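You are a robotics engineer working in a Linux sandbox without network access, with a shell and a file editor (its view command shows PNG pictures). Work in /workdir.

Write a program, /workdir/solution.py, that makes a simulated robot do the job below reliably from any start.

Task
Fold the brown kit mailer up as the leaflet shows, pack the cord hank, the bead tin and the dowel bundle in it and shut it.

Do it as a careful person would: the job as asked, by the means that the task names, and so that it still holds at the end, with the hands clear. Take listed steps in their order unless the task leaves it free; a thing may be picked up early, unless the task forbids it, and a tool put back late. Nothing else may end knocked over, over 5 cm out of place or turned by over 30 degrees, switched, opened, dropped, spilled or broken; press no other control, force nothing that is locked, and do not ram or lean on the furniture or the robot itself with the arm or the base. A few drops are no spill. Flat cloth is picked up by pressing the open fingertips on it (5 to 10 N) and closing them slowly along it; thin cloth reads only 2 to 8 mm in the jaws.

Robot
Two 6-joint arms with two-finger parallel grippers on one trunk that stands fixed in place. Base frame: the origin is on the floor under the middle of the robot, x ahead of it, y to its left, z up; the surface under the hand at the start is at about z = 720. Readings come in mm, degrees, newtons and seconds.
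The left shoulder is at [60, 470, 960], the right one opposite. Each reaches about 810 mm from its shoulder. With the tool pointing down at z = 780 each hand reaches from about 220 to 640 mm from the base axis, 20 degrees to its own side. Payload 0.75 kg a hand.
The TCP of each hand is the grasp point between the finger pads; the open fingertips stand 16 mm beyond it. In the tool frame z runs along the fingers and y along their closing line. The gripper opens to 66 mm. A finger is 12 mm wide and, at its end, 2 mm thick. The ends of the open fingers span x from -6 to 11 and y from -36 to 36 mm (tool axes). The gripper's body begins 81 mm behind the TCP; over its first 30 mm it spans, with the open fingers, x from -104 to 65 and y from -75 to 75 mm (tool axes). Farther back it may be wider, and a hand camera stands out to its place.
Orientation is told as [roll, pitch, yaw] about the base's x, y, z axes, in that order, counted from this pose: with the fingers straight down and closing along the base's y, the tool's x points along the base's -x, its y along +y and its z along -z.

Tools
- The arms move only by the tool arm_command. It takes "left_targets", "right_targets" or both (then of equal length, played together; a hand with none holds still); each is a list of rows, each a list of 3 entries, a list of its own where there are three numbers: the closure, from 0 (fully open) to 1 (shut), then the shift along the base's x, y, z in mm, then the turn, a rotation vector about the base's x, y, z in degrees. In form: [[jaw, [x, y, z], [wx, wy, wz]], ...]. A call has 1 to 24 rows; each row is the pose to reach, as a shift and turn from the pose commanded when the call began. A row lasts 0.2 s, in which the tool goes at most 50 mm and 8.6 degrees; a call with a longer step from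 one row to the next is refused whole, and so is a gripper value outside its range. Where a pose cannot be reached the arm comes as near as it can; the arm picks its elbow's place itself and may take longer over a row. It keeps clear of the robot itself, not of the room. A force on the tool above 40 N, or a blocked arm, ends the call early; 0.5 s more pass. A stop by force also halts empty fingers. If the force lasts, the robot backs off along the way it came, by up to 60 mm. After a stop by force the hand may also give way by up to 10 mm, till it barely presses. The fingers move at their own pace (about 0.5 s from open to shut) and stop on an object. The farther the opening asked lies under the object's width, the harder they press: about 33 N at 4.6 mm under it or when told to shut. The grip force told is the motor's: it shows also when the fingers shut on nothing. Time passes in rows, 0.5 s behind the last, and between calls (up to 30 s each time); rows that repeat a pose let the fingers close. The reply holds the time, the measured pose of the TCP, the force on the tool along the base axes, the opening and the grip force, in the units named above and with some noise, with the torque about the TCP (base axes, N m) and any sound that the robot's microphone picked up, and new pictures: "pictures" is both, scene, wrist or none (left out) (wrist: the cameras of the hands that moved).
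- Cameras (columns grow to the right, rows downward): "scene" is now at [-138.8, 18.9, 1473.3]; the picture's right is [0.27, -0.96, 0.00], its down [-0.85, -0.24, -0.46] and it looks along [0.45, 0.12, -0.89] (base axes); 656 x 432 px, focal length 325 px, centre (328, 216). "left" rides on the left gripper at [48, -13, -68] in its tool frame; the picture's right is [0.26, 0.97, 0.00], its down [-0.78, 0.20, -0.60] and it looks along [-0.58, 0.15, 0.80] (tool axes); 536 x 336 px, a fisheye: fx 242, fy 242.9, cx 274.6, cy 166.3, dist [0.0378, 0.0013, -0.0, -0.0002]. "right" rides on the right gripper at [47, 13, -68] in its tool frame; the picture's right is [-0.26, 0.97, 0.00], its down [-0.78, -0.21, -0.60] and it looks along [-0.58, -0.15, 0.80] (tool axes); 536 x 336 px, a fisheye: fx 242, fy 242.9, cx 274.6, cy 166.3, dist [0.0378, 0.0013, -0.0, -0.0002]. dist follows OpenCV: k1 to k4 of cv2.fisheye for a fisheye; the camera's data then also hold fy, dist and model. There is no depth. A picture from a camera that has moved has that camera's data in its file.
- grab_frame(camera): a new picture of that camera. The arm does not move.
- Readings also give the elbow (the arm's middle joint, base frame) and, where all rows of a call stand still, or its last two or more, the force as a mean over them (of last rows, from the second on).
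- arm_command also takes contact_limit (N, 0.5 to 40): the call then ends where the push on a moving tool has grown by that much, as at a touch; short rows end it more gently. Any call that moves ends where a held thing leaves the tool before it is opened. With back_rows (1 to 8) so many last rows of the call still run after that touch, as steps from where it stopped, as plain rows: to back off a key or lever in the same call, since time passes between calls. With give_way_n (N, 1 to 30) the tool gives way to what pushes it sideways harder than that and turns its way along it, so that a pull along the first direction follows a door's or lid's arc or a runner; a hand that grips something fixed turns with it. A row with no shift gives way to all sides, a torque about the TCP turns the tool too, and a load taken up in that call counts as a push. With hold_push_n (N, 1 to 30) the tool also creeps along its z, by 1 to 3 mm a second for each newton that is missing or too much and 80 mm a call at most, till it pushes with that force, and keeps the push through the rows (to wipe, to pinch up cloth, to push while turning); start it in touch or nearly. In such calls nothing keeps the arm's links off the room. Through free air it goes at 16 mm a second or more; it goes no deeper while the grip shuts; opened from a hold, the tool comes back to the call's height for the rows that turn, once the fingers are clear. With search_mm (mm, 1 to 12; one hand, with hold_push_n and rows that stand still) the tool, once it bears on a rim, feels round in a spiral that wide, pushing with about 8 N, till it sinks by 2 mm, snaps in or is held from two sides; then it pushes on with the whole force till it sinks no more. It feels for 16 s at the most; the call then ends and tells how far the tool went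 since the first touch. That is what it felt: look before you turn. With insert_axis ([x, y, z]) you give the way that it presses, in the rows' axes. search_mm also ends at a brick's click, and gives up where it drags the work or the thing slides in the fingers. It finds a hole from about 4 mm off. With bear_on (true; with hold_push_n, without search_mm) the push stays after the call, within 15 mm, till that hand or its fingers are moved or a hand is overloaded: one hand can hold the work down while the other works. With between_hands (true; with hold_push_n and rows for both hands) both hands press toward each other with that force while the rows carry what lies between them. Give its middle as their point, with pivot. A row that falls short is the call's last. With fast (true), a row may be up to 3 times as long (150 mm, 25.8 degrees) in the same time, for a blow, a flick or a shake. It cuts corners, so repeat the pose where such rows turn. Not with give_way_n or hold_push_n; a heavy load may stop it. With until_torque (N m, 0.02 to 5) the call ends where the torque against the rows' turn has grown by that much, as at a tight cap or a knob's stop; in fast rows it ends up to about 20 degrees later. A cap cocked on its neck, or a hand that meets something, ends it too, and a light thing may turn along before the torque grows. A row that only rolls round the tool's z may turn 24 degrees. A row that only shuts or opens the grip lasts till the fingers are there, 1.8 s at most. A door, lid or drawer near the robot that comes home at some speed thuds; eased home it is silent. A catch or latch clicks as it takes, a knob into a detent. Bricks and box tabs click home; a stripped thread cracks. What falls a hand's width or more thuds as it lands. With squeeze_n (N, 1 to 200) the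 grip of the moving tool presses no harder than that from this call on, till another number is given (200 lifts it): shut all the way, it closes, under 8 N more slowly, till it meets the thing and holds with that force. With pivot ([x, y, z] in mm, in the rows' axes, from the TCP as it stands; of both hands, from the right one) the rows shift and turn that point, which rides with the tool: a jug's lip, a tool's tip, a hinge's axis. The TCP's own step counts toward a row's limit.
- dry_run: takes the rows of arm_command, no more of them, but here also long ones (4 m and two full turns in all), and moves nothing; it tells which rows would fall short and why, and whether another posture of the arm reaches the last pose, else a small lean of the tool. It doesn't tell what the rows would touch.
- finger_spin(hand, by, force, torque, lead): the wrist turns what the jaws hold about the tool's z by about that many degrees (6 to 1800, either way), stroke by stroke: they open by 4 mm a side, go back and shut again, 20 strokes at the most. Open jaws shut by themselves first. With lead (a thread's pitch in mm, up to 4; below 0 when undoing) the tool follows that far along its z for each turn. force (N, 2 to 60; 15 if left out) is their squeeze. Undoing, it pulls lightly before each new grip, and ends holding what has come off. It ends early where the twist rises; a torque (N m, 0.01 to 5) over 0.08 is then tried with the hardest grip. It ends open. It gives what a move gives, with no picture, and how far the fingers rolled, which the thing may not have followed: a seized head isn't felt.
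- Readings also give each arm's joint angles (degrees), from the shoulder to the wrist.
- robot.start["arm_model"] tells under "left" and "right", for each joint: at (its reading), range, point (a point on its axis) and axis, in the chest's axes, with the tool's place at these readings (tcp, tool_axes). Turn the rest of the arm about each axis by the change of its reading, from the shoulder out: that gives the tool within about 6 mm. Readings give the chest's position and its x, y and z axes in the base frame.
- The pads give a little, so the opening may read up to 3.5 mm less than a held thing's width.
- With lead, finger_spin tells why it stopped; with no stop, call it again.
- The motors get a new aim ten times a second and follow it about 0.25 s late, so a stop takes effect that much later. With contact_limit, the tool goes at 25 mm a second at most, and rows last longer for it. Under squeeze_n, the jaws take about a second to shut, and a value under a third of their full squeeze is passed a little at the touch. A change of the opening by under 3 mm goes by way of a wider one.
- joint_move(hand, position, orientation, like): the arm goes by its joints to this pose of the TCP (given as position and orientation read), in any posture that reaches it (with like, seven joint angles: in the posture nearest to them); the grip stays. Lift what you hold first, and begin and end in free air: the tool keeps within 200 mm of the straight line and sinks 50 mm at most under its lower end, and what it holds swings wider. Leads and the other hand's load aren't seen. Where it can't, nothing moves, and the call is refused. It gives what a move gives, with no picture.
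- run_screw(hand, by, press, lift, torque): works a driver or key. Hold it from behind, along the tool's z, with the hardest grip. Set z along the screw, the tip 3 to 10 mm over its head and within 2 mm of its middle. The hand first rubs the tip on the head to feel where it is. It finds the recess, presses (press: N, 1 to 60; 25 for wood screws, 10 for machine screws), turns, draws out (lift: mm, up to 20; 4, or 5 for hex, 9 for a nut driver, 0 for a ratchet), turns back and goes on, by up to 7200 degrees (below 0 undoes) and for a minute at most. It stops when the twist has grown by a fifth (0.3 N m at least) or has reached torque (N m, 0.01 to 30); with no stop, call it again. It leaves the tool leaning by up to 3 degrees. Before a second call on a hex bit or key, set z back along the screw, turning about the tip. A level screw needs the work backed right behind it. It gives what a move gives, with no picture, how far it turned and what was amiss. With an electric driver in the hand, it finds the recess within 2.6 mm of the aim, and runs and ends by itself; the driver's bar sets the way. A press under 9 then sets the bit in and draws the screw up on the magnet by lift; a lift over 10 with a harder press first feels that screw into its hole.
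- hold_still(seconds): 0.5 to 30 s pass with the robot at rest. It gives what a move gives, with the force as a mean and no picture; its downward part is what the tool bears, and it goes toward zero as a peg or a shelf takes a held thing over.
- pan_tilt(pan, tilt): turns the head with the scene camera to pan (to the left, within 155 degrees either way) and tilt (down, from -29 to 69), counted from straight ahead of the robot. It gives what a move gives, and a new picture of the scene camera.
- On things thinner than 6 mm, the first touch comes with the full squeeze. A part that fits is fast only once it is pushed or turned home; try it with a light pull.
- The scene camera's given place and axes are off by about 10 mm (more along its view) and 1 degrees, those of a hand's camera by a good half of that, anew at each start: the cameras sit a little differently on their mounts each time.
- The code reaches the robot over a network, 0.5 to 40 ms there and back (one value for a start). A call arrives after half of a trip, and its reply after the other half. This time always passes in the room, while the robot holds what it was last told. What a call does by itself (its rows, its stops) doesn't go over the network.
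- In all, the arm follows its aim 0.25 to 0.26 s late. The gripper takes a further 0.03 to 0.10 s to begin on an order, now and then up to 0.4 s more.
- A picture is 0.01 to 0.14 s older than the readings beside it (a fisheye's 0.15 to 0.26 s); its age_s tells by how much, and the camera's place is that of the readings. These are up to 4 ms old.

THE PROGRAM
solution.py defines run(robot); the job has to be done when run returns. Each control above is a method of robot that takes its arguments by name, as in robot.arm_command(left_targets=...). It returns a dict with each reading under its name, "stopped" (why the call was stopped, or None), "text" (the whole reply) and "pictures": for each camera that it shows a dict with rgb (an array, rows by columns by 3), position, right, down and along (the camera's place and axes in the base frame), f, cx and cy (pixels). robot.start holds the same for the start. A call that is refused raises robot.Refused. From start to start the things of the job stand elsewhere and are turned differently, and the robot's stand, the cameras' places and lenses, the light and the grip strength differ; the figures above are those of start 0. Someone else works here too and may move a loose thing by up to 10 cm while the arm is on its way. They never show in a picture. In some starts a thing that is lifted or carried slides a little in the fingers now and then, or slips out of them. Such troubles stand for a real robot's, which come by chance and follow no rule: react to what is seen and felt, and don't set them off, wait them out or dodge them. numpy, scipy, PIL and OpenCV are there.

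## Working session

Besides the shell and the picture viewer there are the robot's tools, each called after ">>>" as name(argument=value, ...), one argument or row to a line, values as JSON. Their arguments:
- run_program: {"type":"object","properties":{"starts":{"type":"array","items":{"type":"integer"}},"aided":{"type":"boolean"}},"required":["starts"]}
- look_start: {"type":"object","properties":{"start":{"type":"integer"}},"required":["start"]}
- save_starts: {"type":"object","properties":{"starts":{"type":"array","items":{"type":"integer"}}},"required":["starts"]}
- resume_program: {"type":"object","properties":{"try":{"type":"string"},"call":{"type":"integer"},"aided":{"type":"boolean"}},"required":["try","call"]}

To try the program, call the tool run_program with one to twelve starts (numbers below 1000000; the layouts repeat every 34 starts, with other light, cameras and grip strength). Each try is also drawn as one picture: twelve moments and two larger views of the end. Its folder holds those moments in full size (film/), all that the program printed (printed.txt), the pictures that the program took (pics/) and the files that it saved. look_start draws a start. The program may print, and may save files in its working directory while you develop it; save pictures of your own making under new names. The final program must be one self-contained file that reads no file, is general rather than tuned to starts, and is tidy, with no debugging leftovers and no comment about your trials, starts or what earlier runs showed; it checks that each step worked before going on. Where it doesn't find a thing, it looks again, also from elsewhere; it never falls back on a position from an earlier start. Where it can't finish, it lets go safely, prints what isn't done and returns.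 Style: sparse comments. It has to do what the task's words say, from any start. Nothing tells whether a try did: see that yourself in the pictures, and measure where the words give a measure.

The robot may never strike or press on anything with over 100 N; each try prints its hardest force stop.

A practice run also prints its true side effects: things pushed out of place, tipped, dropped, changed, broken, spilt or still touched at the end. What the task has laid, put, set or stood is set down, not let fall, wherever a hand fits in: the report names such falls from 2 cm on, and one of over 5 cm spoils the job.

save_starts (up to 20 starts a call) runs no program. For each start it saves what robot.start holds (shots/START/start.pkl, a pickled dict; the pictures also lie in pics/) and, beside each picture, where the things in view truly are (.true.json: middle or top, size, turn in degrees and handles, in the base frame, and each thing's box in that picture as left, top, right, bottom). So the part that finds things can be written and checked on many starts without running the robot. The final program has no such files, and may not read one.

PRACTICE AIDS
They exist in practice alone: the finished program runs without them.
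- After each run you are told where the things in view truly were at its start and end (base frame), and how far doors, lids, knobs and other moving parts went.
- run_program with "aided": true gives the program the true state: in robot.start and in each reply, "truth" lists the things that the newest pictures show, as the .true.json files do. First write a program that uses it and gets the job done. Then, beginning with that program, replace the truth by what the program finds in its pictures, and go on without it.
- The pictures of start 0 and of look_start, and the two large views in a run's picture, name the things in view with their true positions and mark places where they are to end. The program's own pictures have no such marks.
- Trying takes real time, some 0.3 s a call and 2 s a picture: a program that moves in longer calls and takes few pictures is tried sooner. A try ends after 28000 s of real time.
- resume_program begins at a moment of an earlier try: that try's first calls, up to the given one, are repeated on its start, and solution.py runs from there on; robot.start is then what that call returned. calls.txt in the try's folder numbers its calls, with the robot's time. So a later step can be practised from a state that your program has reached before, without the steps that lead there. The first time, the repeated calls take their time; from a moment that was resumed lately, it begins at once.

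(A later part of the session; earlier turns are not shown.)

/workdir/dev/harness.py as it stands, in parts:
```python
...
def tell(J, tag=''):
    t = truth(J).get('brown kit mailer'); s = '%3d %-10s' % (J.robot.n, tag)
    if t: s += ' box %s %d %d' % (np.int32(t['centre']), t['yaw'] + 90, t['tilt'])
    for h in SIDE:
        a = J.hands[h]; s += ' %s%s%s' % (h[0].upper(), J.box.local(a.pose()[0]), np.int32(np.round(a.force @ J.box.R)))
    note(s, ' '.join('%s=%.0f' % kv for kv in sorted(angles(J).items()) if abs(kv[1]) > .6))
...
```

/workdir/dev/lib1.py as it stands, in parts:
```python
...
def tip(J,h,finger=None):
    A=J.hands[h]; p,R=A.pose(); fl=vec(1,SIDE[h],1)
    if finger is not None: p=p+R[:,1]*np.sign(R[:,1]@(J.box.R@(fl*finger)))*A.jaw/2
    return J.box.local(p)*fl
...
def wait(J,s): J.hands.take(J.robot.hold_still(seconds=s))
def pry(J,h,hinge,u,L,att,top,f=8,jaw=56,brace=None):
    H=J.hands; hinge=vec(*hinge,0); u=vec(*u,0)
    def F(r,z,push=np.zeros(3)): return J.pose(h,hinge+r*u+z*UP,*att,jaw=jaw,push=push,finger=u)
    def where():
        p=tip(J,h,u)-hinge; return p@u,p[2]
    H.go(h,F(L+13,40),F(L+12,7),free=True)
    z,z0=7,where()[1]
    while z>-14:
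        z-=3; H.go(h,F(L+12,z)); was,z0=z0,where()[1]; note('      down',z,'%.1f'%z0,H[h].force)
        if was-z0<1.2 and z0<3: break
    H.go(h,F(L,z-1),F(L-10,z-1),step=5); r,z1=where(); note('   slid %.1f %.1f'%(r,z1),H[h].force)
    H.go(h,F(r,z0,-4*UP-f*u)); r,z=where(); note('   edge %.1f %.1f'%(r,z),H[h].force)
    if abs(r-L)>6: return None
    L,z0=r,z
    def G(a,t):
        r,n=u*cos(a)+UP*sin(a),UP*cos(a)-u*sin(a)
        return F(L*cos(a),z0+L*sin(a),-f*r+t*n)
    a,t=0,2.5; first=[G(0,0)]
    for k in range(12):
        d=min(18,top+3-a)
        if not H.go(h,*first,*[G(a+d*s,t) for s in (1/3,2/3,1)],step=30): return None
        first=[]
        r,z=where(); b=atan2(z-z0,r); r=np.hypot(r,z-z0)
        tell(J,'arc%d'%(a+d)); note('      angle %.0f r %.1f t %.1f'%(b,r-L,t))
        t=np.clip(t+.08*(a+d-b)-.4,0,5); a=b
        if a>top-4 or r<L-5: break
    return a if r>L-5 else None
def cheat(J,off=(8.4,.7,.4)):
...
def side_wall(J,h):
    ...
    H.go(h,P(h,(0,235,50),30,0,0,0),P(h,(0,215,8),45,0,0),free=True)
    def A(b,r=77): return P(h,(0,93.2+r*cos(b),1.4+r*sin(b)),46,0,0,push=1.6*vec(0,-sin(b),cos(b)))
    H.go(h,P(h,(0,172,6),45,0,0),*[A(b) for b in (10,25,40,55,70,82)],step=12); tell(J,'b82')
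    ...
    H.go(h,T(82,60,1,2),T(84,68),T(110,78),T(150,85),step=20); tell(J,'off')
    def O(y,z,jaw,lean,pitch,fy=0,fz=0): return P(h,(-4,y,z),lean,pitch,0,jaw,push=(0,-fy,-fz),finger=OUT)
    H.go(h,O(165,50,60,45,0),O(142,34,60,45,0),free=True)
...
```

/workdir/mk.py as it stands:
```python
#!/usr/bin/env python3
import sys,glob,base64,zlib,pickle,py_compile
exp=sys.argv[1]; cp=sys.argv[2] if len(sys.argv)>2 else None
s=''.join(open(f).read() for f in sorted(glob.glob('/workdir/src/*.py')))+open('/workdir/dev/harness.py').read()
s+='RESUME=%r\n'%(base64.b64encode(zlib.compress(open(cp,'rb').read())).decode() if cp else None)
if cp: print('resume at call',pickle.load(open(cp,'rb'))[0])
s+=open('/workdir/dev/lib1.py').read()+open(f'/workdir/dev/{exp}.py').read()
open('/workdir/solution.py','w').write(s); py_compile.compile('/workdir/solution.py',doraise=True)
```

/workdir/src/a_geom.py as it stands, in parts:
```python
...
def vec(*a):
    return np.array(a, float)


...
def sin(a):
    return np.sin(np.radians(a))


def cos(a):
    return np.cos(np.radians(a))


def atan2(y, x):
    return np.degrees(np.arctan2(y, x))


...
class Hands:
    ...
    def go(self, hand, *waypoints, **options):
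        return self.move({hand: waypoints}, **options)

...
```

View /workdir/runs/052_start14/film.png

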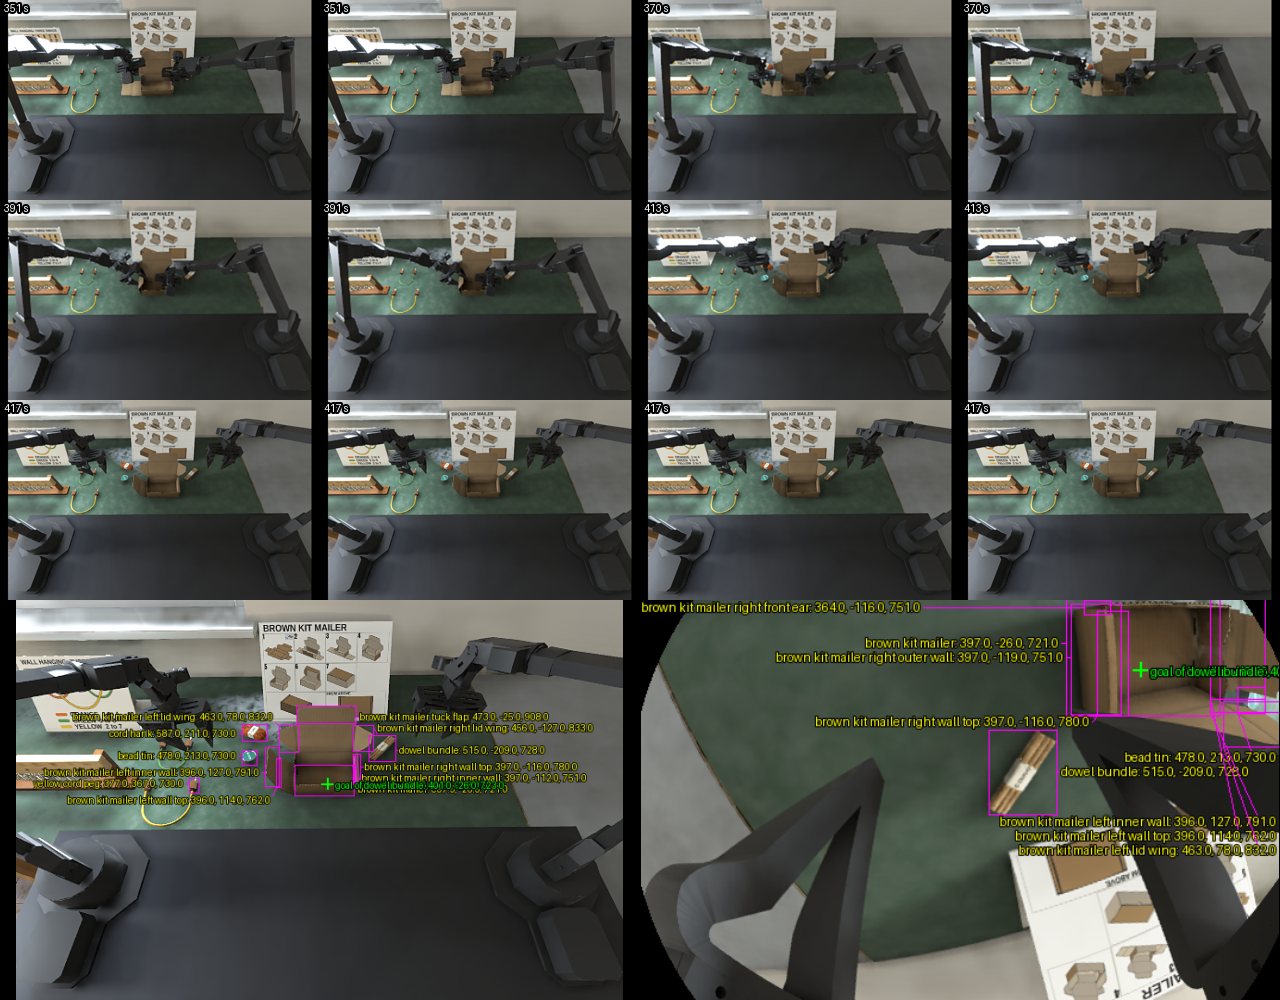

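View /workdir/start0/pics/000_scene.png

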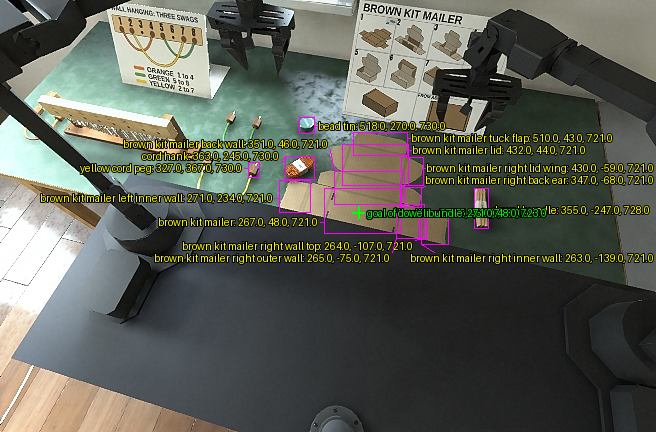

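```bash
cd /workdir; for r in 041 042 043 048 050; do echo "## $r"; cut -c1-230 runs/${r}_start14/out.txt; done; cat dev/x13.py dev/x14.py dev/x15.py
```

```text
## 041
160 off        box [410  11 721] 4 0 L[-13.9  31.2   4. ][-3  4 24] R[   0.  -151.4   43. ][ 8  3 -8] B=81 F=85 lBE=84 lFE=87 rBE=85 rFE=83 rI=32 rO=44 rT=1 rW=21
   cheat [416.4  10.7   2.4] [418.4  12.7   4.4]
163 hold       box [410  12 721] 4 0 L[-3.  50.6  3.8][-1  3 22] R[  -7.6 -153.    43.7][ 8  3 -7] B=80 F=85 lBE=84 lFE=68 lT=-1 rBE=85 rFE=83 rI=32 rO=43 rT=1
164 b85        box [411  13 721] 5 0 L[-2.2 51.3  3.8][-2  5 23] R[  3.2 -94.8  65.8][-8 -7 12] B=80 F=84 lBE=84 lFE=68 rBE=90 rFE=90 rI=32 rO=90 rW=21
== checkpoint side3 call 164 clock 308.7
165 roll0      box [411  13 721] 5 0 L[-2.3 51.4  3.8][-2  5 25] R[ -4.1 -76.5  69.5][ 9  3 -6] B=80 F=84 lBE=84 lFE=68 rBE=93 rFE=94 rI=52 rO=91 rT=8 rW=21
      gap 50.6 0.0 [-4.1 94.2 51.8]
166 roll1      box [411  13 721] 5 0 L[-2.3 51.4  3.9][-2  4 24] R[ -4.2 -72.9  64.6][ 0  0 -5] B=80 F=84 lBE=84 lFE=68 rBE=92 rFE=94 rI=66 rO=91 rT=12 rW=21
      gap 50.6 0.1 [-4.3 94.6 52.2]
167 roll2      box [411  13 721] 5 0 L[-2.2 51.4  3.9][-1  4 24] R[ -2.1 -70.8  59.2][-6 -8  3] B=80 F=84 lBE=84 lFE=68 rBE=92 rFE=94 rI=81 rO=91 rT=13 rW=21
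      gap 50.6 0.2 [-2.  94.9 52.5]
168 roll3      box [411  13 721] 5 0 L[-2.1 51.4  3.9][-1  3 24] R[ -0.7 -70.9  45.9][-6 -8  4] B=80 F=84 lBE=84 lFE=68 rBE=93 rFE=95 rI=100 rO=91 rT=11 rW=21
      gap 49.6 0.3 [-0.6 94.9 40.8]
169 roll4      box [411  13 721] 5 0 L[-2.1 51.4  3.9][-1  4 24] R[  0.4 -72.9  33.4][-5 -9  6] B=80 F=84 lBE=84 lFE=68 rBE=90 rFE=90 rI=118 rO=90 rT=10 rW=21
      gap 44.8 1.6 [ 0.5 95.7 30.2]
170 roll5      box [412  13 721] 5 0 L[-2.1 51.4  3.9][-1  3 23] R[  1.3 -77.7  26.7][-5 -7  6] B=80 F=84 lBE=84 lFE=69 rBE=90 rFE=90 rI=133 rO=90 rT=10 rW=21
      gap 34.2 1.9 [ 1.3 95.2 25.2]
171 roll6      box [412  13 721] 5 0 L[-2.1 51.4  3.9][-1  4 23] R[  1.4 -80.6  25.6][-6 -9  8] B=80 F=84 lBE=84 lFE=68 rBE=90 rFE=90 rI=132 rO=90 rT=18 rW=21
      gap 27.8 9.0 [ 1.4 92.6 24.9]
172 roll7      box [412  13 721] 5 0 L[-2.2 51.3  3.9][-1  5 23] R[  1.2 -83.1  24.7][ 8  9 -1] B=80 F=84 lBE=84 lFE=68 rBE=90 rFE=90 rI=130 rO=90 rT=28 rW=21
      gap 23.0 10.7 [ 1.3 90.6 24.3]
173 roll8      box [412  13 721] 5 0 L[-2.2 51.3  3.9][-1  4 24] R[  0.9 -86.8  24. ][ 7  5 -3] B=80 F=84 lBE=84 lFE=68 rBE=90 rFE=90 rI=126 rO=90 rT=42 rW=21
      gap 15.0 12.7 [ 1.  90.8 23.8]
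174 squeezed   box [412  13 721] 5 0 L[-2.2 51.3  3.9][-1  4 24] R[  1.2 -89.4  23.4][ 6  4 -2] B=80 F=84 lBE=84 lFE=68 rBE=90 rFE=90 rI=122 rO=90 rT=54 rW=21
175 open       box [412  13 721] 5 0 L[-2.2 51.3  3.9][-1  3 22] R[ -0.4 -86.8  23.9][-6 -6  3] B=80 F=84 lBE=84 lFE=68 rBE=89 rFE=89 rI=118 rO=90 rT=41 rW=21
176 up         box [412  13 721] 5 0 L[-2.2 51.1  3.9][-2  3 23] R[ -18.7 -192.8  128.8][ 8  5 -3] B=80 F=84 lBE=84 lFE=68 lI=1 lT=-1 rI=72 rT=24 rW=21
== checkpoint side4 call 178 clock 322.9
## 042
179 beside     box [412  13 721] 5 0 L[-2.1 50.9  4.1][-2  3 22] R[  -3.3 -158.    31. ][-6 -3  5] B=80 F=84 lBE=84 lFE=68 lT=-1 rBE=85 rFE=83 rI=72 rO=51 rT=24
180 b85        box [412  13 721] 5 0 L[-2.1 50.9  4.1][-2  3 23] R[ -0.9 -98.9  52.6][-7 -6  5] B=80 F=83 lBE=84 lFE=69 rBE=89 rFE=89 rI=72 rO=87 rT=24 rW=21
181 roll0      box [416  15 726] 7 3 L[ 0.4 52.6  5.4][-4  7 29] R[  12.6 -103.6   51.7][  8  -6 -13] B=78 F=79 lBE=84 lFE=70 lO=3 rBE=137 rFE=143 rI=72 rO=97 rT=24 rW=21
      gap 48.3 0.1 [ 11.7 123.1  36.1]
182 roll1      box [417  16 721] 8 0 L[ 1.  53.7  3.7][-1  5 24] R[ 14.7 -97.2  51.7][ -7 -18   5] B=61 F=62 lBE=84 lFE=70 lO=1 lT=-1 rBE=152 rFE=154 rI=72 rO=110 rT=24
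      gap 48.6 0.1 [ 13.6 121.5  45.8]
183 roll2      box [417  16 721] 8 0 L[ 1.1 53.7  3.7][-1  5 23] R[ 14.7 -85.9  48. ][-3 -9  8] B=46 F=47 lBE=84 lFE=70 lO=1 lT=-1 rBE=157 rFE=158 rI=72 rO=121 rT=24
      gap 45.8 0.0 [ 14.  108.3  43. ]
184 roll3      box [417  16 721] 8 0 L[ 1.1 53.7  3.6][ 0  4 23] R[ 13.  -78.2  47.6][-4 -9 15] B=41 F=41 lBE=84 lFE=70 lO=1 lT=-1 rBE=157 rFE=158 rI=72 rO=125 rT=24
      gap 35.8 0.0 [12.7 95.9 44.6]
185 roll4      box [417  16 721] 8 0 L[ 1.1 53.5  3.7][-1  5 24] R[ 12.6 -73.6  49.9][ 2  0 11] B=38 F=38 lBE=84 lFE=70 lO=1 lT=-1 rBE=150 rFE=151 rI=72 rO=125 rT=24
      gap 25.0 1.6 [12.5 85.5 48.7]
186 shut       box [417  16 721] 8 0 L[ 1.1 53.5  3.7][-1  5 24] R[  5.4 -91.2  30.7][1 0 4] B=45 F=49 lBE=84 lFE=70 lO=1 lT=-1 rBE=123 rFE=130 rI=66 rO=107 rT=22
      gap 0.0 10.9
== checkpoint shut call 186 clock 334.9
187 down       box [417  16 721] 8 0 L[ 1.1 53.5  3.7][-1  4 24] R[  3.7 -94.   23.5][1 0 6] B=45 F=52 lBE=84 lFE=70 lO=1 lT=-1 rBE=123 rFE=129 rI=64 rO=108 rT=21
      gap 0.0 11.2
188 down       box [417  16 721] 8 0 L[ 1.1 53.5  3.7][ 0  5 23] R[  1.7 -97.8  12.3][ 0 -2  6] B=46 F=52 lBE=84 lFE=70 lO=1 lT=-1 rBE=126 rFE=136 rI=64 rO=110 rT=21
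      gap 0.0 11.3
189 down       box [417  16 721] 8 0 L[ 1.1 53.5  3.7][-1  4 23] R[  -0.  -101.4    1.5][-3 -6 10] B=47 F=53 lBE=84 lFE=70 lO=1 lT=-1 rBE=129 rFE=140 rI=64 rO=111 rT=21
      gap 0.0 11.4
190 down       box [417  16 721] 8 0 L[ 1.2 53.6  3.6][ 1  3 21] R[   0.  -101.3    1.4][-10 -12  21] B=47 F=53 lBE=84 lFE=70 lO=1 lT=-1 rBE=130 rFE=141 rI=64 rO=111 rT=21
      gap 0.0 11.3
191 open       box [418  17 721] 9 0 L[ 1.6 54.3  3.7][-2  6 24] R[   5.4 -108.1    4.6][ 3 -3 -9] B=45 F=48 lBE=84 lFE=70 lO=1 lT=-1 rBE=150 rFE=155 rI=64 rO=119 rT=21
== checkpoint side5 call 191 clock 340.2
## 043
   cheat [416.4  10.7   2.4] [416.4  10.7   2.4]
157 hold       box [409   9 721] 2 0 L[ 0.8 42.8  3.7][-8 11 27] R[   4.3 -216.5    7.8][-4  0  4] B=81 F=88 Lid=1 lBE=84 lFE=88 lT=-1 rI=32
158 under      box [409   9 721] 2 0 L[ 0.9 42.8  3.6][-8 10 28] R[   0.7 -174.7    6.8][-5 -4  5] B=81 F=88 lBE=84 lFE=87 lT=-1 rBE=85 rFE=82 rI=49 rO=4 rT=6
159 b55        box [409   9 721] 2 0 L[ 1.  42.7  3.6][-8 10 28] R[  -0.7 -138.6   65. ][ 2 -2 -7] B=81 F=87 lBE=84 lFE=87 rBE=85 rFE=84 rI=45 rO=48 rT=6 rW=21
160 b93        box [409   9 721] 2 0 L[ 1.  42.7  3.6][-7  9 28] R[ -1.7 -87.7  80.8][-6 -5  4] B=81 F=86 lBE=84 lFE=87 rBE=88 rFE=89 rI=42 rO=86 rT=5 rW=21
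== checkpoint side2 call 160 clock 304.4
161 jaw        box [409   9 721] 2 0 L[ 1.  42.6  3.6][-7  8 27] R[ -2.  -88.6  78.3][-1  0  9] B=81 F=86 lBE=84 lFE=87 rBE=89 rFE=89 rI=43 rO=87 rT=5 rW=21
162 a120       box [409   9 721] 2 0 L[ 1.1 42.6  3.6][-6  8 27] R[ -2.3 -83.2  78.6][7 1 5] B=81 F=86 lBE=84 lFE=87 rBE=90 rFE=90 rI=43 rO=90 rT=7 rW=21
       in [-2.4 75.2 86.1] out [-2.2 91.2 71.1] a 124 rho 32
163 a140       box [409   9 721] 2 0 L[ 1.2 42.6  3.6][-6  7 27] R[ -2.3 -78.9  77.6][ 0 -1 10] B=80 F=86 lBE=84 lFE=87 rBE=93 rFE=97 rI=52 rO=91 rT=16 rW=21
       in [-2.5 68.9 85.1] out [-2.1 88.8 70.1] a 133 rho 35
164 a160       box [409   9 721] 2 0 L[ 1.2 42.6  3.5][-6  8 27] R[ -2.  -74.7  75.4][-4 -2 13] B=80 F=86 lBE=84 lFE=87 rBE=92 rFE=95 rI=54 rO=91 rT=29 rW=21
       in [-2.3 62.9 81.9] out [-1.8 86.5 68.8] a 143 rho 38
165 a180       box [409   9 721] 2 0 L[ 1.2 42.4  3.6][-5  8 28] R[ -1.3 -73.5  64.6][-3  1 14] B=81 F=86 lBE=84 lFE=87 rBE=89 rFE=89 rI=65 rO=87 rT=73 rW=21
       in [-1.4 61.4 69.3] out [-1.2 85.7 59.9] a 163 rho 33
166 a200       box [409   9 721] 2 0 L[ 1.3 42.1  3.5][-5  7 26] R[ -1.1 -72.5  59.6][-3  3 16] B=81 F=86 lBE=84 lFE=87 rBE=89 rFE=89 rI=69 rO=88 rT=77 rW=21
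       in [-1.3 60.8 62.4] out [-0.8 84.2 56.9] a 175 rho 32
167 a220       box [409   9 721] 2 0 L[ 1.3 41.9  3.5][-4  7 25] R[ -0.9 -72.9  56.6][-4  4 16] B=81 F=86 lBE=84 lFE=87 rBE=89 rFE=89 rI=72 rO=88 rT=79 rW=21
       in [-1.1 62.1 58.4] out [-0.7 83.8 54.8] a 182 rho 31
== checkpoint side3 call 167 clock 313.7
168 down       box [409   9 721] 2 0 L[ 1.3 41.9  3.5][-5  7 28] R[ -0.5 -68.9  49.7][-5 -2 15] B=82 F=86 lBE=84 lFE=87 rBE=89 rFE=89 rI=73 rO=88 rT=80 rW=21
      gap 20.8 0.1
169 down       box [409   9 721] 2 0 L[ 1.3 41.8  3.5][-5  7 27] R[ -0.9 -63.4  41.8][ 1  6 16] B=82 F=86 lBE=84 lFE=87 rBE=89 rFE=89 rI=70 rO=88 rT=81 rW=21
      gap 20.2 0.0
170 shut       box [409   9 721] 2 0 L[ 1.3 41.5  3.7][-5  6 27] R[ -2.7 -72.3  36.1][ 7 13  5] B=82 F=86 lBE=84 lFE=87 rBE=89 rFE=89 rI=70 rO=88 rT=80 rW=21
      gap 0.0 21.2
== checkpoint shut call 170 clock 317.3
171 open       box [407   1 721] 2 0 L[-1.5 36.6  3.9][-3  2 22] R[ -6.3 -65.1  39.5][ 4 13  6] B=82 F=86 lBE=84 lFE=87 rBE=89 rFE=89 rI=70 rO=88 rT=80 rW=21
## 048
161 raised     box [409   9 721] 2 0 L[ 1.1 42.4  3.7][-7  8 27] R[ -1.9 -85.5  77. ][ 2 -1  6] B=81 F=86 lBE=84 lFE=87 lT=-1 rBE=89 rFE=89 rI=52 rO=87 rT=8 rW=21
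       in [-1.9 85.5 77. ] out [-1.9 85.5 77. ] gap 0.0 0.0
162 press      box [409   9 721] 2 0 L[ 1.1 42.4  3.7][-7  8 28] R[ -3.7 -82.   67.7][-2 -3  8] B=81 F=86 lBE=84 lFE=87 lT=-1 rBE=89 rFE=89 rI=86 rO=87 rT=14 rW=21
       in [-3.7 82.  67.7] out [-3.7 82.  67.7] gap 0.0 0.0
163 press      box [409   9 721] 2 0 L[ 1.2 42.4  3.7][-5  8 26] R[ -3.5 -79.   63.2][-4 -5 22] B=81 F=86 lBE=84 lFE=87 lT=-1 rBE=90 rFE=90 rI=98 rO=90 rT=15 rW=21
       in [-3.5 79.  63.2] out [-3.5 79.  63.2] gap 0.0 0.0
164 press      box [409   9 721] 2 0 L[ 1.3 42.3  3.7][-5  7 26] R[ -3.9 -77.4  58.1][-2 -3 29] B=81 F=86 lBE=84 lFE=87 lT=-1 rBE=89 rFE=89 rI=53 rO=87 rT=75 rW=21
       in [-3.9 77.4 58.1] out [-3.9 77.4 58.1] gap 0.0 0.1
165 press      box [409   9 721] 2 0 L[ 1.3 42.3  3.6][-6  7 26] R[ -3.8 -77.   57.8][ 0  0 34] B=81 F=86 lBE=84 lFE=87 lT=-1 rBE=89 rFE=89 rI=49 rO=87 rT=78 rW=21
       in [-3.8 77.  57.8] out [-3.8 77.  57.8] gap 0.0 0.0
166 dwelt      box [409   9 721] 2 0 L[ 1.4 42.1  3.6][-5  7 27] R[ -3.8 -76.7  57.4][ 0  0 33] B=82 F=86 lBE=84 lFE=87 lT=-1 rBE=89 rFE=89 rI=44 rO=87 rT=82 rW=21
       in [-3.8 76.7 57.4] out [-3.8 76.7 57.4] gap 0.0 0.0
167 off        box [409   9 721] 2 0 L[ 1.3 42.1  3.7][-6  8 28] R[  -0.6 -152.    82. ][ 9  4 -7] B=82 F=86 lBE=84 lFE=87 lT=-1 rBE=85 rFE=83 rI=51 rO=48 rT=45 rW=21
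       in [ -0.6 152.   82. ] out [ -0.6 152.   82. ] gap 0.3 0.0
== checkpoint side3 call 167 clock 315.1
168 beside     box [409   9 721] 2 0 L[ 1.3 42.1  3.7][-5  6 27] R[  -1.9 -117.1   54.8][-7 -3  5] B=82 F=86 lBE=84 lFE=87 lT=-1 rBE=85 rFE=83 rI=53 rO=50 rT=47 rW=21
       in [-1.9 95.9 76.1] out [ -1.9 138.3  33.6] gap 60.2 0.0
169 up         box [409   9 721] 2 0 L[ 1.4 42.1  3.7][-6  6 28] R[ -1.6 -75.   68.6][-9 -9  5] B=81 F=84 lBE=84 lFE=87 lT=-1 rBE=91 rFE=91 rI=51 rO=90 rT=45 rW=21
       in [-1.6 53.8 89.9] out [-1.7 96.1 47.4] gap 60.5 0.6
170 roll       box [409   9 721] 2 0 L[ 1.4 42.   3.7][-4  6 27] R[ -0.  -72.   56.1][ -8 -10   3] B=81 F=84 Lid=1 lBE=84 lFE=87 rBE=91 rFE=92 rI=51 rO=90 rT=45 rW=21
       in [ 0.1 47.6 65.1] out [-0.1 96.5 47.2] gap 52.8 1.0
171 roll       box [409   9 721] 2 0 L[ 1.5 42.   3.7][-5  7 28] R[ -1.2 -72.9  44.9][ 7  6 -5] B=81 F=84 lBE=84 lFE=87 lT=-1 rBE=92 rFE=94 rI=59 rO=91 rT=52 rW=21
       in [-1.1 49.4 49.8] out [-1.2 96.4 40.1] gap 49.0 1.4
172 roll       box [409   9 721] 2 0 L[ 1.5 42.   3.7][-5  6 28] R[  2.6 -76.5  31.3][ 1 -2  6] B=81 F=84 lBE=84 lFE=87 lT=-1 rBE=92 rFE=92 rI=72 rO=91 rT=61 rW=21
       in [ 2.7 54.7 34.2] out [ 2.5 98.3 28.4] gap 42.6 1.8
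   !! 173 ['stopped in row 2 (right hand): the held thing left the tool; the commanded pose is now the measured one']
173 roll       box [410   9 721] 2 0 L[ 2.  42.1  4.1][-1  0  5] R[  3.6 -82.4  24.9][ 0 -3  1] B=81 F=84 lBE=84 lFE=87 lT=-1 rBE=92 rFE=90 rI=83 rO=90 rT=68 rW=21
       in [ 3.6 67.5 25.9] out [ 3.5 97.4 23.9] gap 30.1 1.9
174 mid        box [410   9 721] 3 0 L[ 2.5 42.2  4.4][0 0 3] R[  4.3 -85.9  23.5][5 6 0] B=81 F=84 lBE=84 lFE=87 lT=-1 rBE=89 rFE=89 rI=90 rO=89 rT=71 rW=21
       in [ 4.3 73.9 24.3] out [ 4.2 97.9 22.8] gap 23.4 1.0
175 shut       box [411  10 721] 3 0 L[ 2.7 42.5  4.2][0 0 2] R[  3.5 -91.1  21.9][2 0 1] B=81 F=84 lBE=84 lFE=87 lT=-1 rBE=90 rFE=90 rI=109 rO=90 rT=69 rW=21
       in [ 3.5 91.1 21.9] out [ 3.5 91.1 21.9] gap 9.6 14.1
== checkpoint shut call 175 clock 327.9
176 open       box [410  10 721] 3 0 L[ 2.7 42.4  4.2][0 0 1] R[ -2.2 -85.8  21.7][ 0 -1  1] B=81 F=84 lBE=84 lFE=87 lT=-1 rBE=89 rFE=89 rI=93 rO=88 rT=65 rW=21
       in [-2.2 70.8 22.4] out [ -2.1 100.7  20.9] gap 29.8 0.4
177 up         box [411  10 721] 3 0 L[ 2.2 41.4  5.1][-1  3  0] R[ -15.4 -164.8  137.1][ 8  6 -3] B=81 F=84 Lid=1 lBE=84 lFE=87 lO=1 lT=-1 rI=58 rO=52 rT=45 rW=21
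       in [-15.3 150.  139.9] out [-15.4 179.5 134.3] gap 29.4 0.1
== checkpoint side4 call 178 clock 330.9
## 050
176 start      box [411  10 722] 3 0 L[ 2.8 42.5  4.6][0 0 1] R[  3.6 -91.4  21.7][ 6  7 -8] B=82 F=84 Lid=1 lBE=84 lFE=87 lT=-1 rBE=90 rFE=90 rI=111 rO=90 rT=70 rW=21
       gap 9.0 16.0
177 down15     box [412  11 722] 3 0 L[ 3.  42.5  4.6][0 0 1] R[  4.5 -90.   21.3][-4 -3 14] B=82 F=84 Lid=1 lBE=84 lFE=87 lT=-1 rBE=90 rFE=90 rI=111 rO=90 rT=70 rW=21
       gap 9.0 16.0
178 regrip     box [411   8 723] 2 1 L[ 2.1 41.7  5. ][ 0 -1  1] R[  2.7 -89.   47.5][ 5  8 -8] B=82 F=84 lBE=84 lFE=87 lO=1 lT=-1 rBE=89 rFE=89 rI=89 rO=87 rT=57 rW=21
       gap 22.4 1.6
179 shut       box [412   9 723] 2 1 L[ 2.9 41.9  5.1][-2  3  2] R[  3.3 -92.5  48. ][ 6  6 -8] B=82 F=84 lBE=84 lFE=87 lO=1 lT=-1 rBE=90 rFE=90 rI=112 rO=90 rT=68 rW=21
       gap 8.6 27.4
180 down       box [412   9 722] 2 0 L[ 2.9 41.8  5.2][-2  3  2] R[  2.3 -92.9  45.9][ 0  1 11] B=82 F=84 lBE=84 lFE=87 lO=1 lT=-1 rBE=90 rFE=90 rI=111 rO=90 rT=68 rW=21
       gap 8.6 27.2
181 down       box [412   9 721] 2 0 L[ 2.9 41.8  5.1][-2  3  2] R[  2.9 -92.   45.8][-4 -3 26] B=82 F=84 lBE=84 lFE=87 lO=1 lT=-1 rBE=90 rFE=90 rI=112 rO=90 rT=68 rW=21
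       gap 8.6 27.2
182 down       box [412   9 721] 2 0 L[ 2.9 41.8  5.1][-2  2  1] R[  4.  -91.4  43.2][-8 -7 33] B=82 F=84 lBE=84 lFE=87 lO=1 lT=-1 rBE=90 rFE=90 rI=108 rO=90 rT=72 rW=21
       gap 9.0 27.4
183 down       box [412  10 722] 2 0 L[ 2.8 41.7  5. ][-1  2  1] R[  5.8 -91.6  34.7][-11 -12  33] B=82 F=84 lBE=84 lFE=87 lT=-1 rBE=90 rFE=90 rI=104 rO=90 rT=76 rW=21
       gap 9.0 27.0
184 down       box [412  10 722] 2 0 L[ 2.8 41.7  5. ][0 1 1] R[  7.6 -91.7  26.6][-10 -10  33] B=83 F=84 lBE=84 lFE=87 lT=-1 rBE=90 rFE=90 rI=102 rO=90 rT=78 rW=21
       gap 8.6 26.8
185 open       box [413  10 721] 2 0 L[ 2.7 41.7  4.9][-2  2  1] R[  6.6 -91.   26.4][ 2  2 -4] B=83 F=84 lBE=84 lFE=87 lT=-1 rBE=89 rFE=89 rI=102 rO=90 rT=77 rW=21
       gap 29.8 0.0
186 up         box [413  10 721] 2 0 L[ 2.7 41.6  4.9][-1  2  2] R[  5.9 -84.8  95.1][ 0  1 -6] B=83 F=84 lBE=84 lFE=87 lT=-1 rBE=89 rFE=89 rI=102 rO=90 rT=77 rW=21
       gap 29.8 0.0
== checkpoint latched call 186 clock 342.5
   cheat [416.4  10.7   2.4] [421.4  10.7   2.4]
   !! 189 ['heard: click, click']
189 top6       box [413  10 721] 2 0 L[ -0.5  98.6 120.2][ 6 -8 -5] R[  0.  -88.3  63.5][ 1  1 14] B=83 F=84 lBE=84 lFE=87 rBE=91 rFE=90 rI=99 rO=90 rT=80 rW=21
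       gap 0.0 21.2
190 top14      box [413  10 721] 2 0 L[ -0.6  98.8 120.4][ 6 -8 -4] R[  0.1 -88.2  63.3][ 2  3 21] B=83 F=84 lBE=84 lFE=87 rBE=91 rFE=90 rI=97 rO=90 rT=82 rW=21
       gap 0.0 21.5
191 top22      box [413  10 721] 2 0 L[ -0.7  98.9 120.6][ 5 -7 -4] R[  0.2 -88.6  62.9][ 0  0 26] B=83 F=84 lBE=84 lFE=87 rBE=90 rFE=90 rI=94 rO=90 rT=86 rW=21
       gap 0.0 20.8
192 top28      box [413  10 722] 2 0 L[ -0.8  99.1 120.7][ 5 -6 -4] R[  0.2 -88.9  62.3][ 1  1 33] B=84 F=84 lBE=84 lFE=87 rBE=90 rFE=90 rI=91 rO=90 rT=89 rW=21
       gap 0.0 20.8
193 up         box [412   7 721] 2 0 L[ -0.7  99.2 120.8][ 5 -6 -4] R[ -0. -90.  89.][ 0  0 -5] B=84 F=84 lBE=84 lFE=87 rBE=89 rFE=89 rI=91 rO=89 rT=88 rW=21
       gap 0.0 21.5
== checkpoint pressed call 193 clock 352.0
def main(J):
    H=J.hands; P=J.pose; h='right'; o='left'
    lift(J,h,(0,20,50)); cheat(J)
    H.swing({h:P(h,(0,215,70),6,0,0,56)})
    a=pry(J,h,(0,155),(0,1),58,(6,0,0),72,f=8)
    if not a: return
    lift(J,h,(0,14,8)); tell(J,'pried')
    H.go(h,P(h,(0,235,50),30,0,0,0),P(h,(0,215,8),45,0,0),free=True); tell(J,'beside')
    checkpoint(J,'side1')
    def A(b):
        r=np.interp(b,[5,50],[74,54]); return P(h,(0,93+r*cos(b)+2*sin(b),1.4+r*sin(b)),45,0,0,push=2*vec(0,-sin(b),cos(b)))
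    H.go(h,P(h,(0,170,6),45,0,0),step=10); tell(J,'under')
    for part in ((10,25,40),(55,70),(82,92)):
        H.go(h,*[A(b) for b in part],step=12); tell(J,'b%d'%part[-1])
    snap(J,'up','scene')
    checkpoint(J,'side2')
def main(J):
    H=J.hands; P=J.pose; h='right'; o='left'
    H.go(h,P(h,(0,122,50),45,0,0),P(h,(0,150,45),45,0,0),step=12); tell(J,'off')
    lift(J,o,(0,10,20)); cheat(J); hold(J,o,(-5,50),20,10,180,f=15)
    def A(b):
        r=np.interp(b,[5,50],[74,54]); return P(h,(0,93+r*cos(b)+2*sin(b),1.4+r*sin(b)),45,0,0,push=2*vec(0,-sin(b),cos(b)))
    H.go(h,A(55),A(70),A(85),step=12); tell(J,'b85')
    checkpoint(J,'side3')
    def O(y,z,lean,pitch,jaw,f=2): return P(h,(0,y,z),lean,pitch,0,jaw,push=(0,-f,0),finger=OUT)
    for i,w in enumerate([(98,54,45,5,50),(98,54,30,15,50),(98,50,15,22,50),(98,38,12,22,49),(97,27,8,22,46),(97,22,5,22,35),(96,20,3,22,24),(96,20,3,22,15),(95,20,3,22,8)]):
        H.go(h,O(*w),step=10,swing=4,squeeze_n=15); tell(J,'roll%d'%i); note('      gap',H[h].gap,J.robot.last['right_grasp_force'],tip(J,h,OUT))
    wait(J,1); tell(J,'squeezed')
    H.go(h,P(h,(0,90,20),3,22,0,30)); tell(J,'open')
    H.go(h,P(h,(0,92,90),3,22,0,30),P(h,(-20,190,130),15,10,0,30)); tell(J,'up')
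    snap(J,'up','scene','right')
    checkpoint(J,'side4')
def main(J):
    H=J.hands; P=J.pose; h='right'; o='left'
    def A(b):
        r=np.interp(b,[5,50],[74,52]); return P(h,(0,93+r*cos(b)+2*sin(b),1.4+r*sin(b)),45,0,0,push=2*vec(0,-sin(b),cos(b)))
    H.go(h,P(h,(0,180,60),45,0,0),P(h,(0,160,30),45,0,0),free=True); tell(J,'beside')
    H.go(h,A(40),A(55),A(70),A(83),step=12); tell(J,'b85')
    def O(y,z,lean,pitch,jaw,f=2,d=0): return P(h,(0,y,z),lean,pitch,0,jaw,push=(0,-f,-d),finger=OUT)
    for i,w in enumerate([(99,52,40,5,50),(99,50,15,22,50),(99,38,12,22,46),(99,30,8,22,36),(98,30,3,22,24)]):
        H.go(h,O(*w),step=10,swing=4,squeeze_n=20); tell(J,'roll%d'%i); note('      gap',H[h].gap,J.robot.last['right_grasp_force'],tip(J,h,OUT))
    def C(z,d=0,jaw=0): return P(h,(0,90,z),2,22,0,jaw,push=(0,0,-d))
    H.go(h,C(30),rest=4); tell(J,'shut'); note('      gap',H[h].gap,J.robot.last['right_grasp_force'])
    checkpoint(J,'shut')
    for z,d in ((26,5),(22,10),(16,14),(10,14)):
        H.go(h,C(z,d),step=2); tell(J,'down'); note('      gap',H[h].gap,J.robot.last['right_grasp_force'])
    H.go(h,C(15,0),C(15,0,30)); tell(J,'open')
    checkpoint(J,'side5')
```

```bash
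cd /workdir; python3 - <<'E'
s=open('dev/lib1.py').read()
a=s.index("    def A(b,r=77)"); b=s.index("    def O(y,z,jaw,lean,pitch,fy=0,fz=0): return P(h,(-4")
s=s[:a]+'''    def A(b,r=75): return P(h,(0,93.2+r*cos(b),1.4+r*sin(b)),np.interp(b,[10,85],[46,62]),0,0,push=2*vec(0,-sin(b),cos(b)))
    H.go(h,P(h,(0,172,6),45,0,0),*[A(b) for b in (10,25,40,55,70,85,97)],step=12); tell(J,'b97')
    def T(y,z,fy=0,fz=0): return P(h,(0,y,z),62,0,0,push=(0,-fy,-fz))
    f=2
    while tip(J,h)[1]>85 and f<5:
        f+=1; H.go(h,T(83,75,f),step=3); tell(J,'more')
    for w in ((82,68,3,3),(81,63,3,10),(80,59,3,18),(80,58,3,22)):
        H.go(h,T(*w),step=3); tell(J,'press')
    wait(J,2); tell(J,'pressed')
    H.go(h,T(82,60,1,2),T(84,68),T(110,78),T(150,85),step=20); tell(J,'off')
'''+s[b:]
s=s.replace("H.go(h,F(L,z-1),F(L-10,z-1),step=5)","H.go(h,F(L,z+1.5),F(L-10,z+1.5),step=5)")
open('dev/lib1.py','w').write(s)
E
./mk.py x20 runs/050_start14/cp_pressed.pkl; python3 dev/dry.py
```

```text
resume at call 193
   slid 48.0 -12.5 [ 0.4 -0.6  0.4]
   edge 48.0 -14.0 [ 0.4 -0.6  0.4]
Traceback (most recent call last):
  File "/workdir/dev/dry.py", line 26, in <module>
    try: G['main'](J); print('dry run ok, %.0f s'%r.clock)
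         ~~~~~~~~~^^^
  File "solution.py", line 767, in main
    side_wall(J,'left')
    ~~~~~~~~~^^^^^^^^^^
  File "solution.py", line 738, in side_wall
    if not a: raise Trouble('pry')
              ^^^^^^^^^^^^^^^^^^^^
dry.Trouble: pry
```

>>> resume_program(
  try="050_start14",
  call=193,
  aided=true,
)

```text
start 14: the program ran to its end; ended at 372 s after 15 calls; force stops 0; side effects: kit box is still touched; kit box left inner is still touched; picture: runs/053_start14/film.png
truly, at the start (base frame, mm): brown kit mailer middle [343.0, 16.0, 721.0], turned -91.0 degrees; cord hank middle [587.0, 211.0, 730.0], turned -115.0 degrees; brown kit mailer inside top [347.0, 16.0, 723.0], turned -91.0 degrees; bead tin middle [462.0, 215.0, 730.0], turned 17.0 degrees; dowel bundle middle [479.0, -205.0, 728.0], turned -31.0 degrees; brown kit mailer right back ear middle [423.0, -99.0, 721.0], turned to 0.0 degrees (shut 90.0, open 0.0); brown kit mailer right outer wall middle [341.0, -107.0, 721.0], turned to -0.0 degrees (shut 90.0, open 0.0); brown kit mailer right wall top middle [340.0, -139.0, 721.0], turned to 0.0 degrees (shut 90.0, open 0.0); brown kit mailer right inner wall middle [339.0, -171.0, 721.0], turned to 0.0 degrees (shut 90.0, open 0.0); brown kit mailer right lid wing middle [506.0, -91.0, 721.0], turned to 0.0 degrees (shut 90.0, open 0.0); brown kit mailer back wall middle [427.0, 14.0, 721.0], turned to -0.0 degrees (shut 90.0, open 0.0); brown kit mailer right front ear middle [259.0, -96.0, 721.0], turned to -0.0 degrees (shut 90.0, open 0.0); brown kit mailer left wall top middle [347.0, 171.0, 721.0], turned to 0.0 degrees (shut 90.0, open 0.0); brown kit mailer left inner wall middle [347.0, 202.0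, 721.0], turned to 0.0 degrees (shut 90.0, open 0.0); brown kit mailer left outer wall middle [346.0, 138.0, 721.0], turned to -0.0 degrees (shut 90.0, open 0.0); brown kit mailer lid middle [508.0, 12.0, 721.0], turned to -0.0 degrees (shut 90.0, open 0.0)
truly, at the end (base frame, mm): brown kit mailer middle [411.0, 7.0, 721.0], turned -88.0 degrees; cord hank middle [587.0, 211.0, 730.0], turned -115.0 degrees; brown kit mailer inside top [415.0, 7.0, 723.0], turned -88.0 degrees; bead tin middle [478.0, 213.0, 730.0], turned 23.0 degrees; dowel bundle middle [515.0, -209.0, 728.0], turned -42.0 degrees; brown kit mailer left inner wall middle [406.0, 178.0, 751.0], turned to 43.9 degrees (shut 90.0, open 0.0); brown kit mailer right inner wall middle [414.0, -80.0, 751.0], turned to 91.1 degrees (shut 90.0, open 0.0); brown kit mailer right outer wall middle [414.0, -87.0, 751.0], turned to 89.5 degrees (shut 90.0, open 0.0); brown kit mailer left wall top middle [406.0, 161.0, 725.0], turned to 14.8 degrees (shut 90.0, open 0.0); brown kit mailer right front ear middle [381.0, -85.0, 751.0], turned to 89.4 degrees (shut 90.0, open 0.0); brown kit mailer right back ear middle [448.0, -82.0, 752.0], turned to 89.4 degrees (shut 90.0, open 0.0); brown kit mailer right wall top middle [414.0, -84.0, 780.0], turned to 88.2 degrees (shut 90.0, open 0.0); brown kit mailer front wall middle [354.0, 5.0, 750.0], turned to 83.9 degrees (shut 90.0, open 0.0); brown kit mailer left outer wall middle [407.0, 129.0, 723.0], turned to 2.4 degrees (shut 90.0, open 0.0); brown kit mailer back wall middle [468.0, 8.0, 750.0], turned to 83.8 degrees (shut 90.0, open 0.0); brown kit mailer left front ear middle [375.0, 96.0, 751.0], turned to 87.3 degrees (shut 90.0, open 0.0)
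truly, parts that move: brown kit mailer right back ear turns from 90 (shut) to 0 (open) degrees: 0 at the start, 0 to 89.4 on the way, 89.4 at the end; brown kit mailer right outer wall turns from 90 (shut) to 0 (open) degrees: -0 at the start, -0 to 89.5 on the way, 89.5 at the end; brown kit mailer right wall top turns from 90 (shut) to 0 (open) degrees: 0 at the start, 0 to 88.2 on the way, 88.2 at the end; brown kit mailer right inner wall turns from 90 (shut) to 0 (open) degrees: 0 at the start, 0 to 91.1 on the way, 91.1 at the end; brown kit mailer right lid wing turns from 90 (shut) to 0 (open) degrees: 0 at the start, 0 to 20.7 on the way, 20.7 at the end; brown kit mailer back wall turns from 90 (shut) to 0 (open) degrees: -0 at the start, -0 to 83.8 on the way, 83.8 at the end; brown kit mailer right front ear turns from 90 (shut) to 0 (open) degrees: -0 at the start, -0 to 89.4 on the way, 89.4 at the end; brown kit mailer left wall top turns from 90 (shut) to 0 (open) degrees: 0 at the start, -0.8 to 15.1 on the way, 14.8 at the end
```

```bash
cd /workdir; cut -c1-230 $(ls -d runs/* | tail -1)/out.txt
```

```text
   cheat [421.4  10.7   2.4] [420.4   7.7   2.4]
197 hold       box [412   7 721] 2 0 L[ -0.5 213.   74.2][-6  5  1] R[ -0.9 -36.1   3.5][ 5  5 18] B=84 F=84 lI=1 lT=-1 rBE=89 rFE=89 rI=91 rO=90 rT=88
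      down 4 9.6 [ 1.  -1.6  3.1]
      down 1 6.3 [ 2.5 -0.9  3.8]
      down -2 2.6 [-0.5  0.1  4.5]
      down -5 0.4 [-0.8  0.4  3.1]
      down -8 -0.7 [-0.1 -0.3  8.6]
   slid 62.0 -0.6 [-10.2  12.   14.6]
   edge 59.7 -0.2 [ 9.6 -1.5 -6.2]
206 arc18      box [411   7 721] 2 0 L[ -6.4 183.6  21. ][ 0 10 -6] R[ -1.1 -36.5   3.4][ 2  2 18] B=84 F=84 lBE=84 lFE=87 lI=9 lT=9 rBE=89 rFE=89 rI=91 rO=90 rT=88
      angle 18 r -0.2 t 2.5
207 arc36      box [411   7 721] 2 0 L[ -6.2 176.   36.5][ 0 10 -3] R[ -1.1 -36.6   3.4][ 2  4 17] B=84 F=84 lBE=84 lFE=87 lI=20 lT=15 rBE=89 rFE=89 rI=91 rO=90 rT=88
      angle 35 r -0.0 t 2.1
208 arc53      box [411   7 721] 2 0 L[-10.8 157.8  46.8][ 1  3 -4] R[ -1.2 -36.6   3.5][ 2  2 18] B=84 F=84 lBE=84 lFE=87 lI=44 lO=2 lT=15 rBE=89 rFE=89 rI=91 rO=90 rT=88
      angle 55 r -5.6 t 1.8
Traceback (most recent call last):
  File "solution.py", line 662, in run
    try: main(J)
         ~~~~^^^
  File "solution.py", line 767, in main
    side_wall(J,'left')
    ~~~~~~~~~^^^^^^^^^^
  File "solution.py", line 738, in side_wall
    if not a: raise Trouble('pry')
              ^^^^^^^^^^^^^^^^^^^^
<run_path>.Trouble: pry
```

```bash
cd /workdir; python3 - <<'E'
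s=open('dev/lib1.py').read()
s=s.replace("r,z=where(); b=atan2(z-z0,r); r=np.hypot(r,z-z0)","r,z=where(); b=atan2(z-z0,r); r=np.hypot(r,z-z0); slack=5+a/4")
s=s.replace("if a>top-4 or r<L-5: break\n    return a if r>L-5 else None","if a>top-4 or r<L-slack: break\n    return a if r>L-slack else None")
open('dev/lib1.py','w').write(s)
E
./mk.py x20 runs/050_start14/cp_pressed.pkl
```

```text
resume at call 193
```

>>> resume_program(
  try="050_start14",
  call=193,
  aided=true,
)

```text
start 14: the program ran to its end; ended at 418 s after 41 calls; force stops 0; side effects: none; picture: runs/054_start14/film.png
truly, at the start (base frame, mm): brown kit mailer middle [343.0, 16.0, 721.0], turned -91.0 degrees; cord hank middle [587.0, 211.0, 730.0], turned -115.0 degrees; brown kit mailer inside top [347.0, 16.0, 723.0], turned -91.0 degrees; bead tin middle [462.0, 215.0, 730.0], turned 17.0 degrees; dowel bundle middle [479.0, -205.0, 728.0], turned -31.0 degrees; brown kit mailer right back ear middle [423.0, -99.0, 721.0], turned to 0.0 degrees (shut 90.0, open 0.0); brown kit mailer right outer wall middle [341.0, -107.0, 721.0], turned to -0.0 degrees (shut 90.0, open 0.0); brown kit mailer right wall top middle [340.0, -139.0, 721.0], turned to 0.0 degrees (shut 90.0, open 0.0); brown kit mailer right inner wall middle [339.0, -171.0, 721.0], turned to 0.0 degrees (shut 90.0, open 0.0); brown kit mailer right lid wing middle [506.0, -91.0, 721.0], turned to 0.0 degrees (shut 90.0, open 0.0); brown kit mailer back wall middle [427.0, 14.0, 721.0], turned to -0.0 degrees (shut 90.0, open 0.0); brown kit mailer right front ear middle [259.0, -96.0, 721.0], turned to -0.0 degrees (shut 90.0, open 0.0); brown kit mailer left wall top middle [347.0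, 171.0, 721.0], turned to 0.0 degrees (shut 90.0, open 0.0); brown kit mailer left inner wall middle [347.0, 202.0, 721.0], turned to 0.0 degrees (shut 90.0, open 0.0); brown kit mailer left outer wall middle [346.0, 138.0, 721.0], turned to -0.0 degrees (shut 90.0, open 0.0); brown kit mailer lid middle [508.0, 12.0, 721.0], turned to -0.0 degrees (shut 90.0, open 0.0)
truly, at the end (base frame, mm): brown kit mailer middle [410.0, 6.0, 721.0], turned -87.0 degrees; cord hank middle [587.0, 211.0, 730.0], turned -115.0 degrees; brown kit mailer inside top [414.0, 7.0, 723.0], turned -87.0 degrees; bead tin middle [478.0, 213.0, 730.0], turned 23.0 degrees; dowel bundle middle [515.0, -209.0, 728.0], turned -42.0 degrees; yellow cord peg middle [377.0, 367.0, 730.0], turned -90.0 degrees; brown kit mailer right lid wing middle [472.0, -93.0, 833.0], turned to 20.6 degrees (shut 90.0, open 0.0); brown kit mailer left lid wing middle [470.0, 112.0, 832.0], turned to 0.1 degrees (shut 90.0, open 0.0); brown kit mailer left wall top middle [406.0, 97.0, 780.0], turned to 80.3 degrees (shut 90.0, open 0.0); brown kit mailer right wall top middle [414.0, -84.0, 780.0], turned to 88.1 degrees (shut 90.0, open 0.0); brown kit mailer left front ear middle [372.0, 95.0, 751.0], turned to 89.4 degrees (shut 90.0, open 0.0); yellow swag cord middle [289.0, 435.0, 724.0]; brown kit mailer left outer wall middle [406.0, 100.0, 751.0], turned to 89.5 degrees (shut 90.0, open 0.0); brown kit mailer right front ear middle [380.0, -85.0, 751.0], turned to 89.4 degrees (shut 90.0, open 0.0); brown kit mailer right outer wall middle [414.0, -87.0, 751.0], turned to 89.5 degrees (shut 90.0, open 0.0); brown kit mailer left inner wall middle [406.0, 93.0, 752.0], turned to 98.8 degrees (shut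 90.0, open 0.0)
truly, parts that move: brown kit mailer right back ear turns from 90 (shut) to 0 (open) degrees: 0 at the start, 0 to 89.4 on the way, 89.4 at the end; brown kit mailer right outer wall turns from 90 (shut) to 0 (open) degrees: -0 at the start, -0 to 89.5 on the way, 89.5 at the end; brown kit mailer right wall top turns from 90 (shut) to 0 (open) degrees: 0 at the start, 0 to 88.2 on the way, 88.1 at the end; brown kit mailer right inner wall turns from 90 (shut) to 0 (open) degrees: 0 at the start, 0 to 91.2 on the way, 91.2 at the end; brown kit mailer right lid wing turns from 90 (shut) to 0 (open) degrees: 0 at the start, 0 to 20.7 on the way, 20.6 at the end; brown kit mailer back wall turns from 90 (shut) to 0 (open) degrees: -0 at the start, -0 to 83.9 on the way, 83.9 at the end; brown kit mailer right front ear turns from 90 (shut) to 0 (open) degrees: -0 at the start, -0 to 89.4 on the way, 89.4 at the end; brown kit mailer left wall top turns from 90 (shut) to 0 (open) degrees: 0 at the start, -0.8 to 85.9 on the way, 80.3 at the end
```

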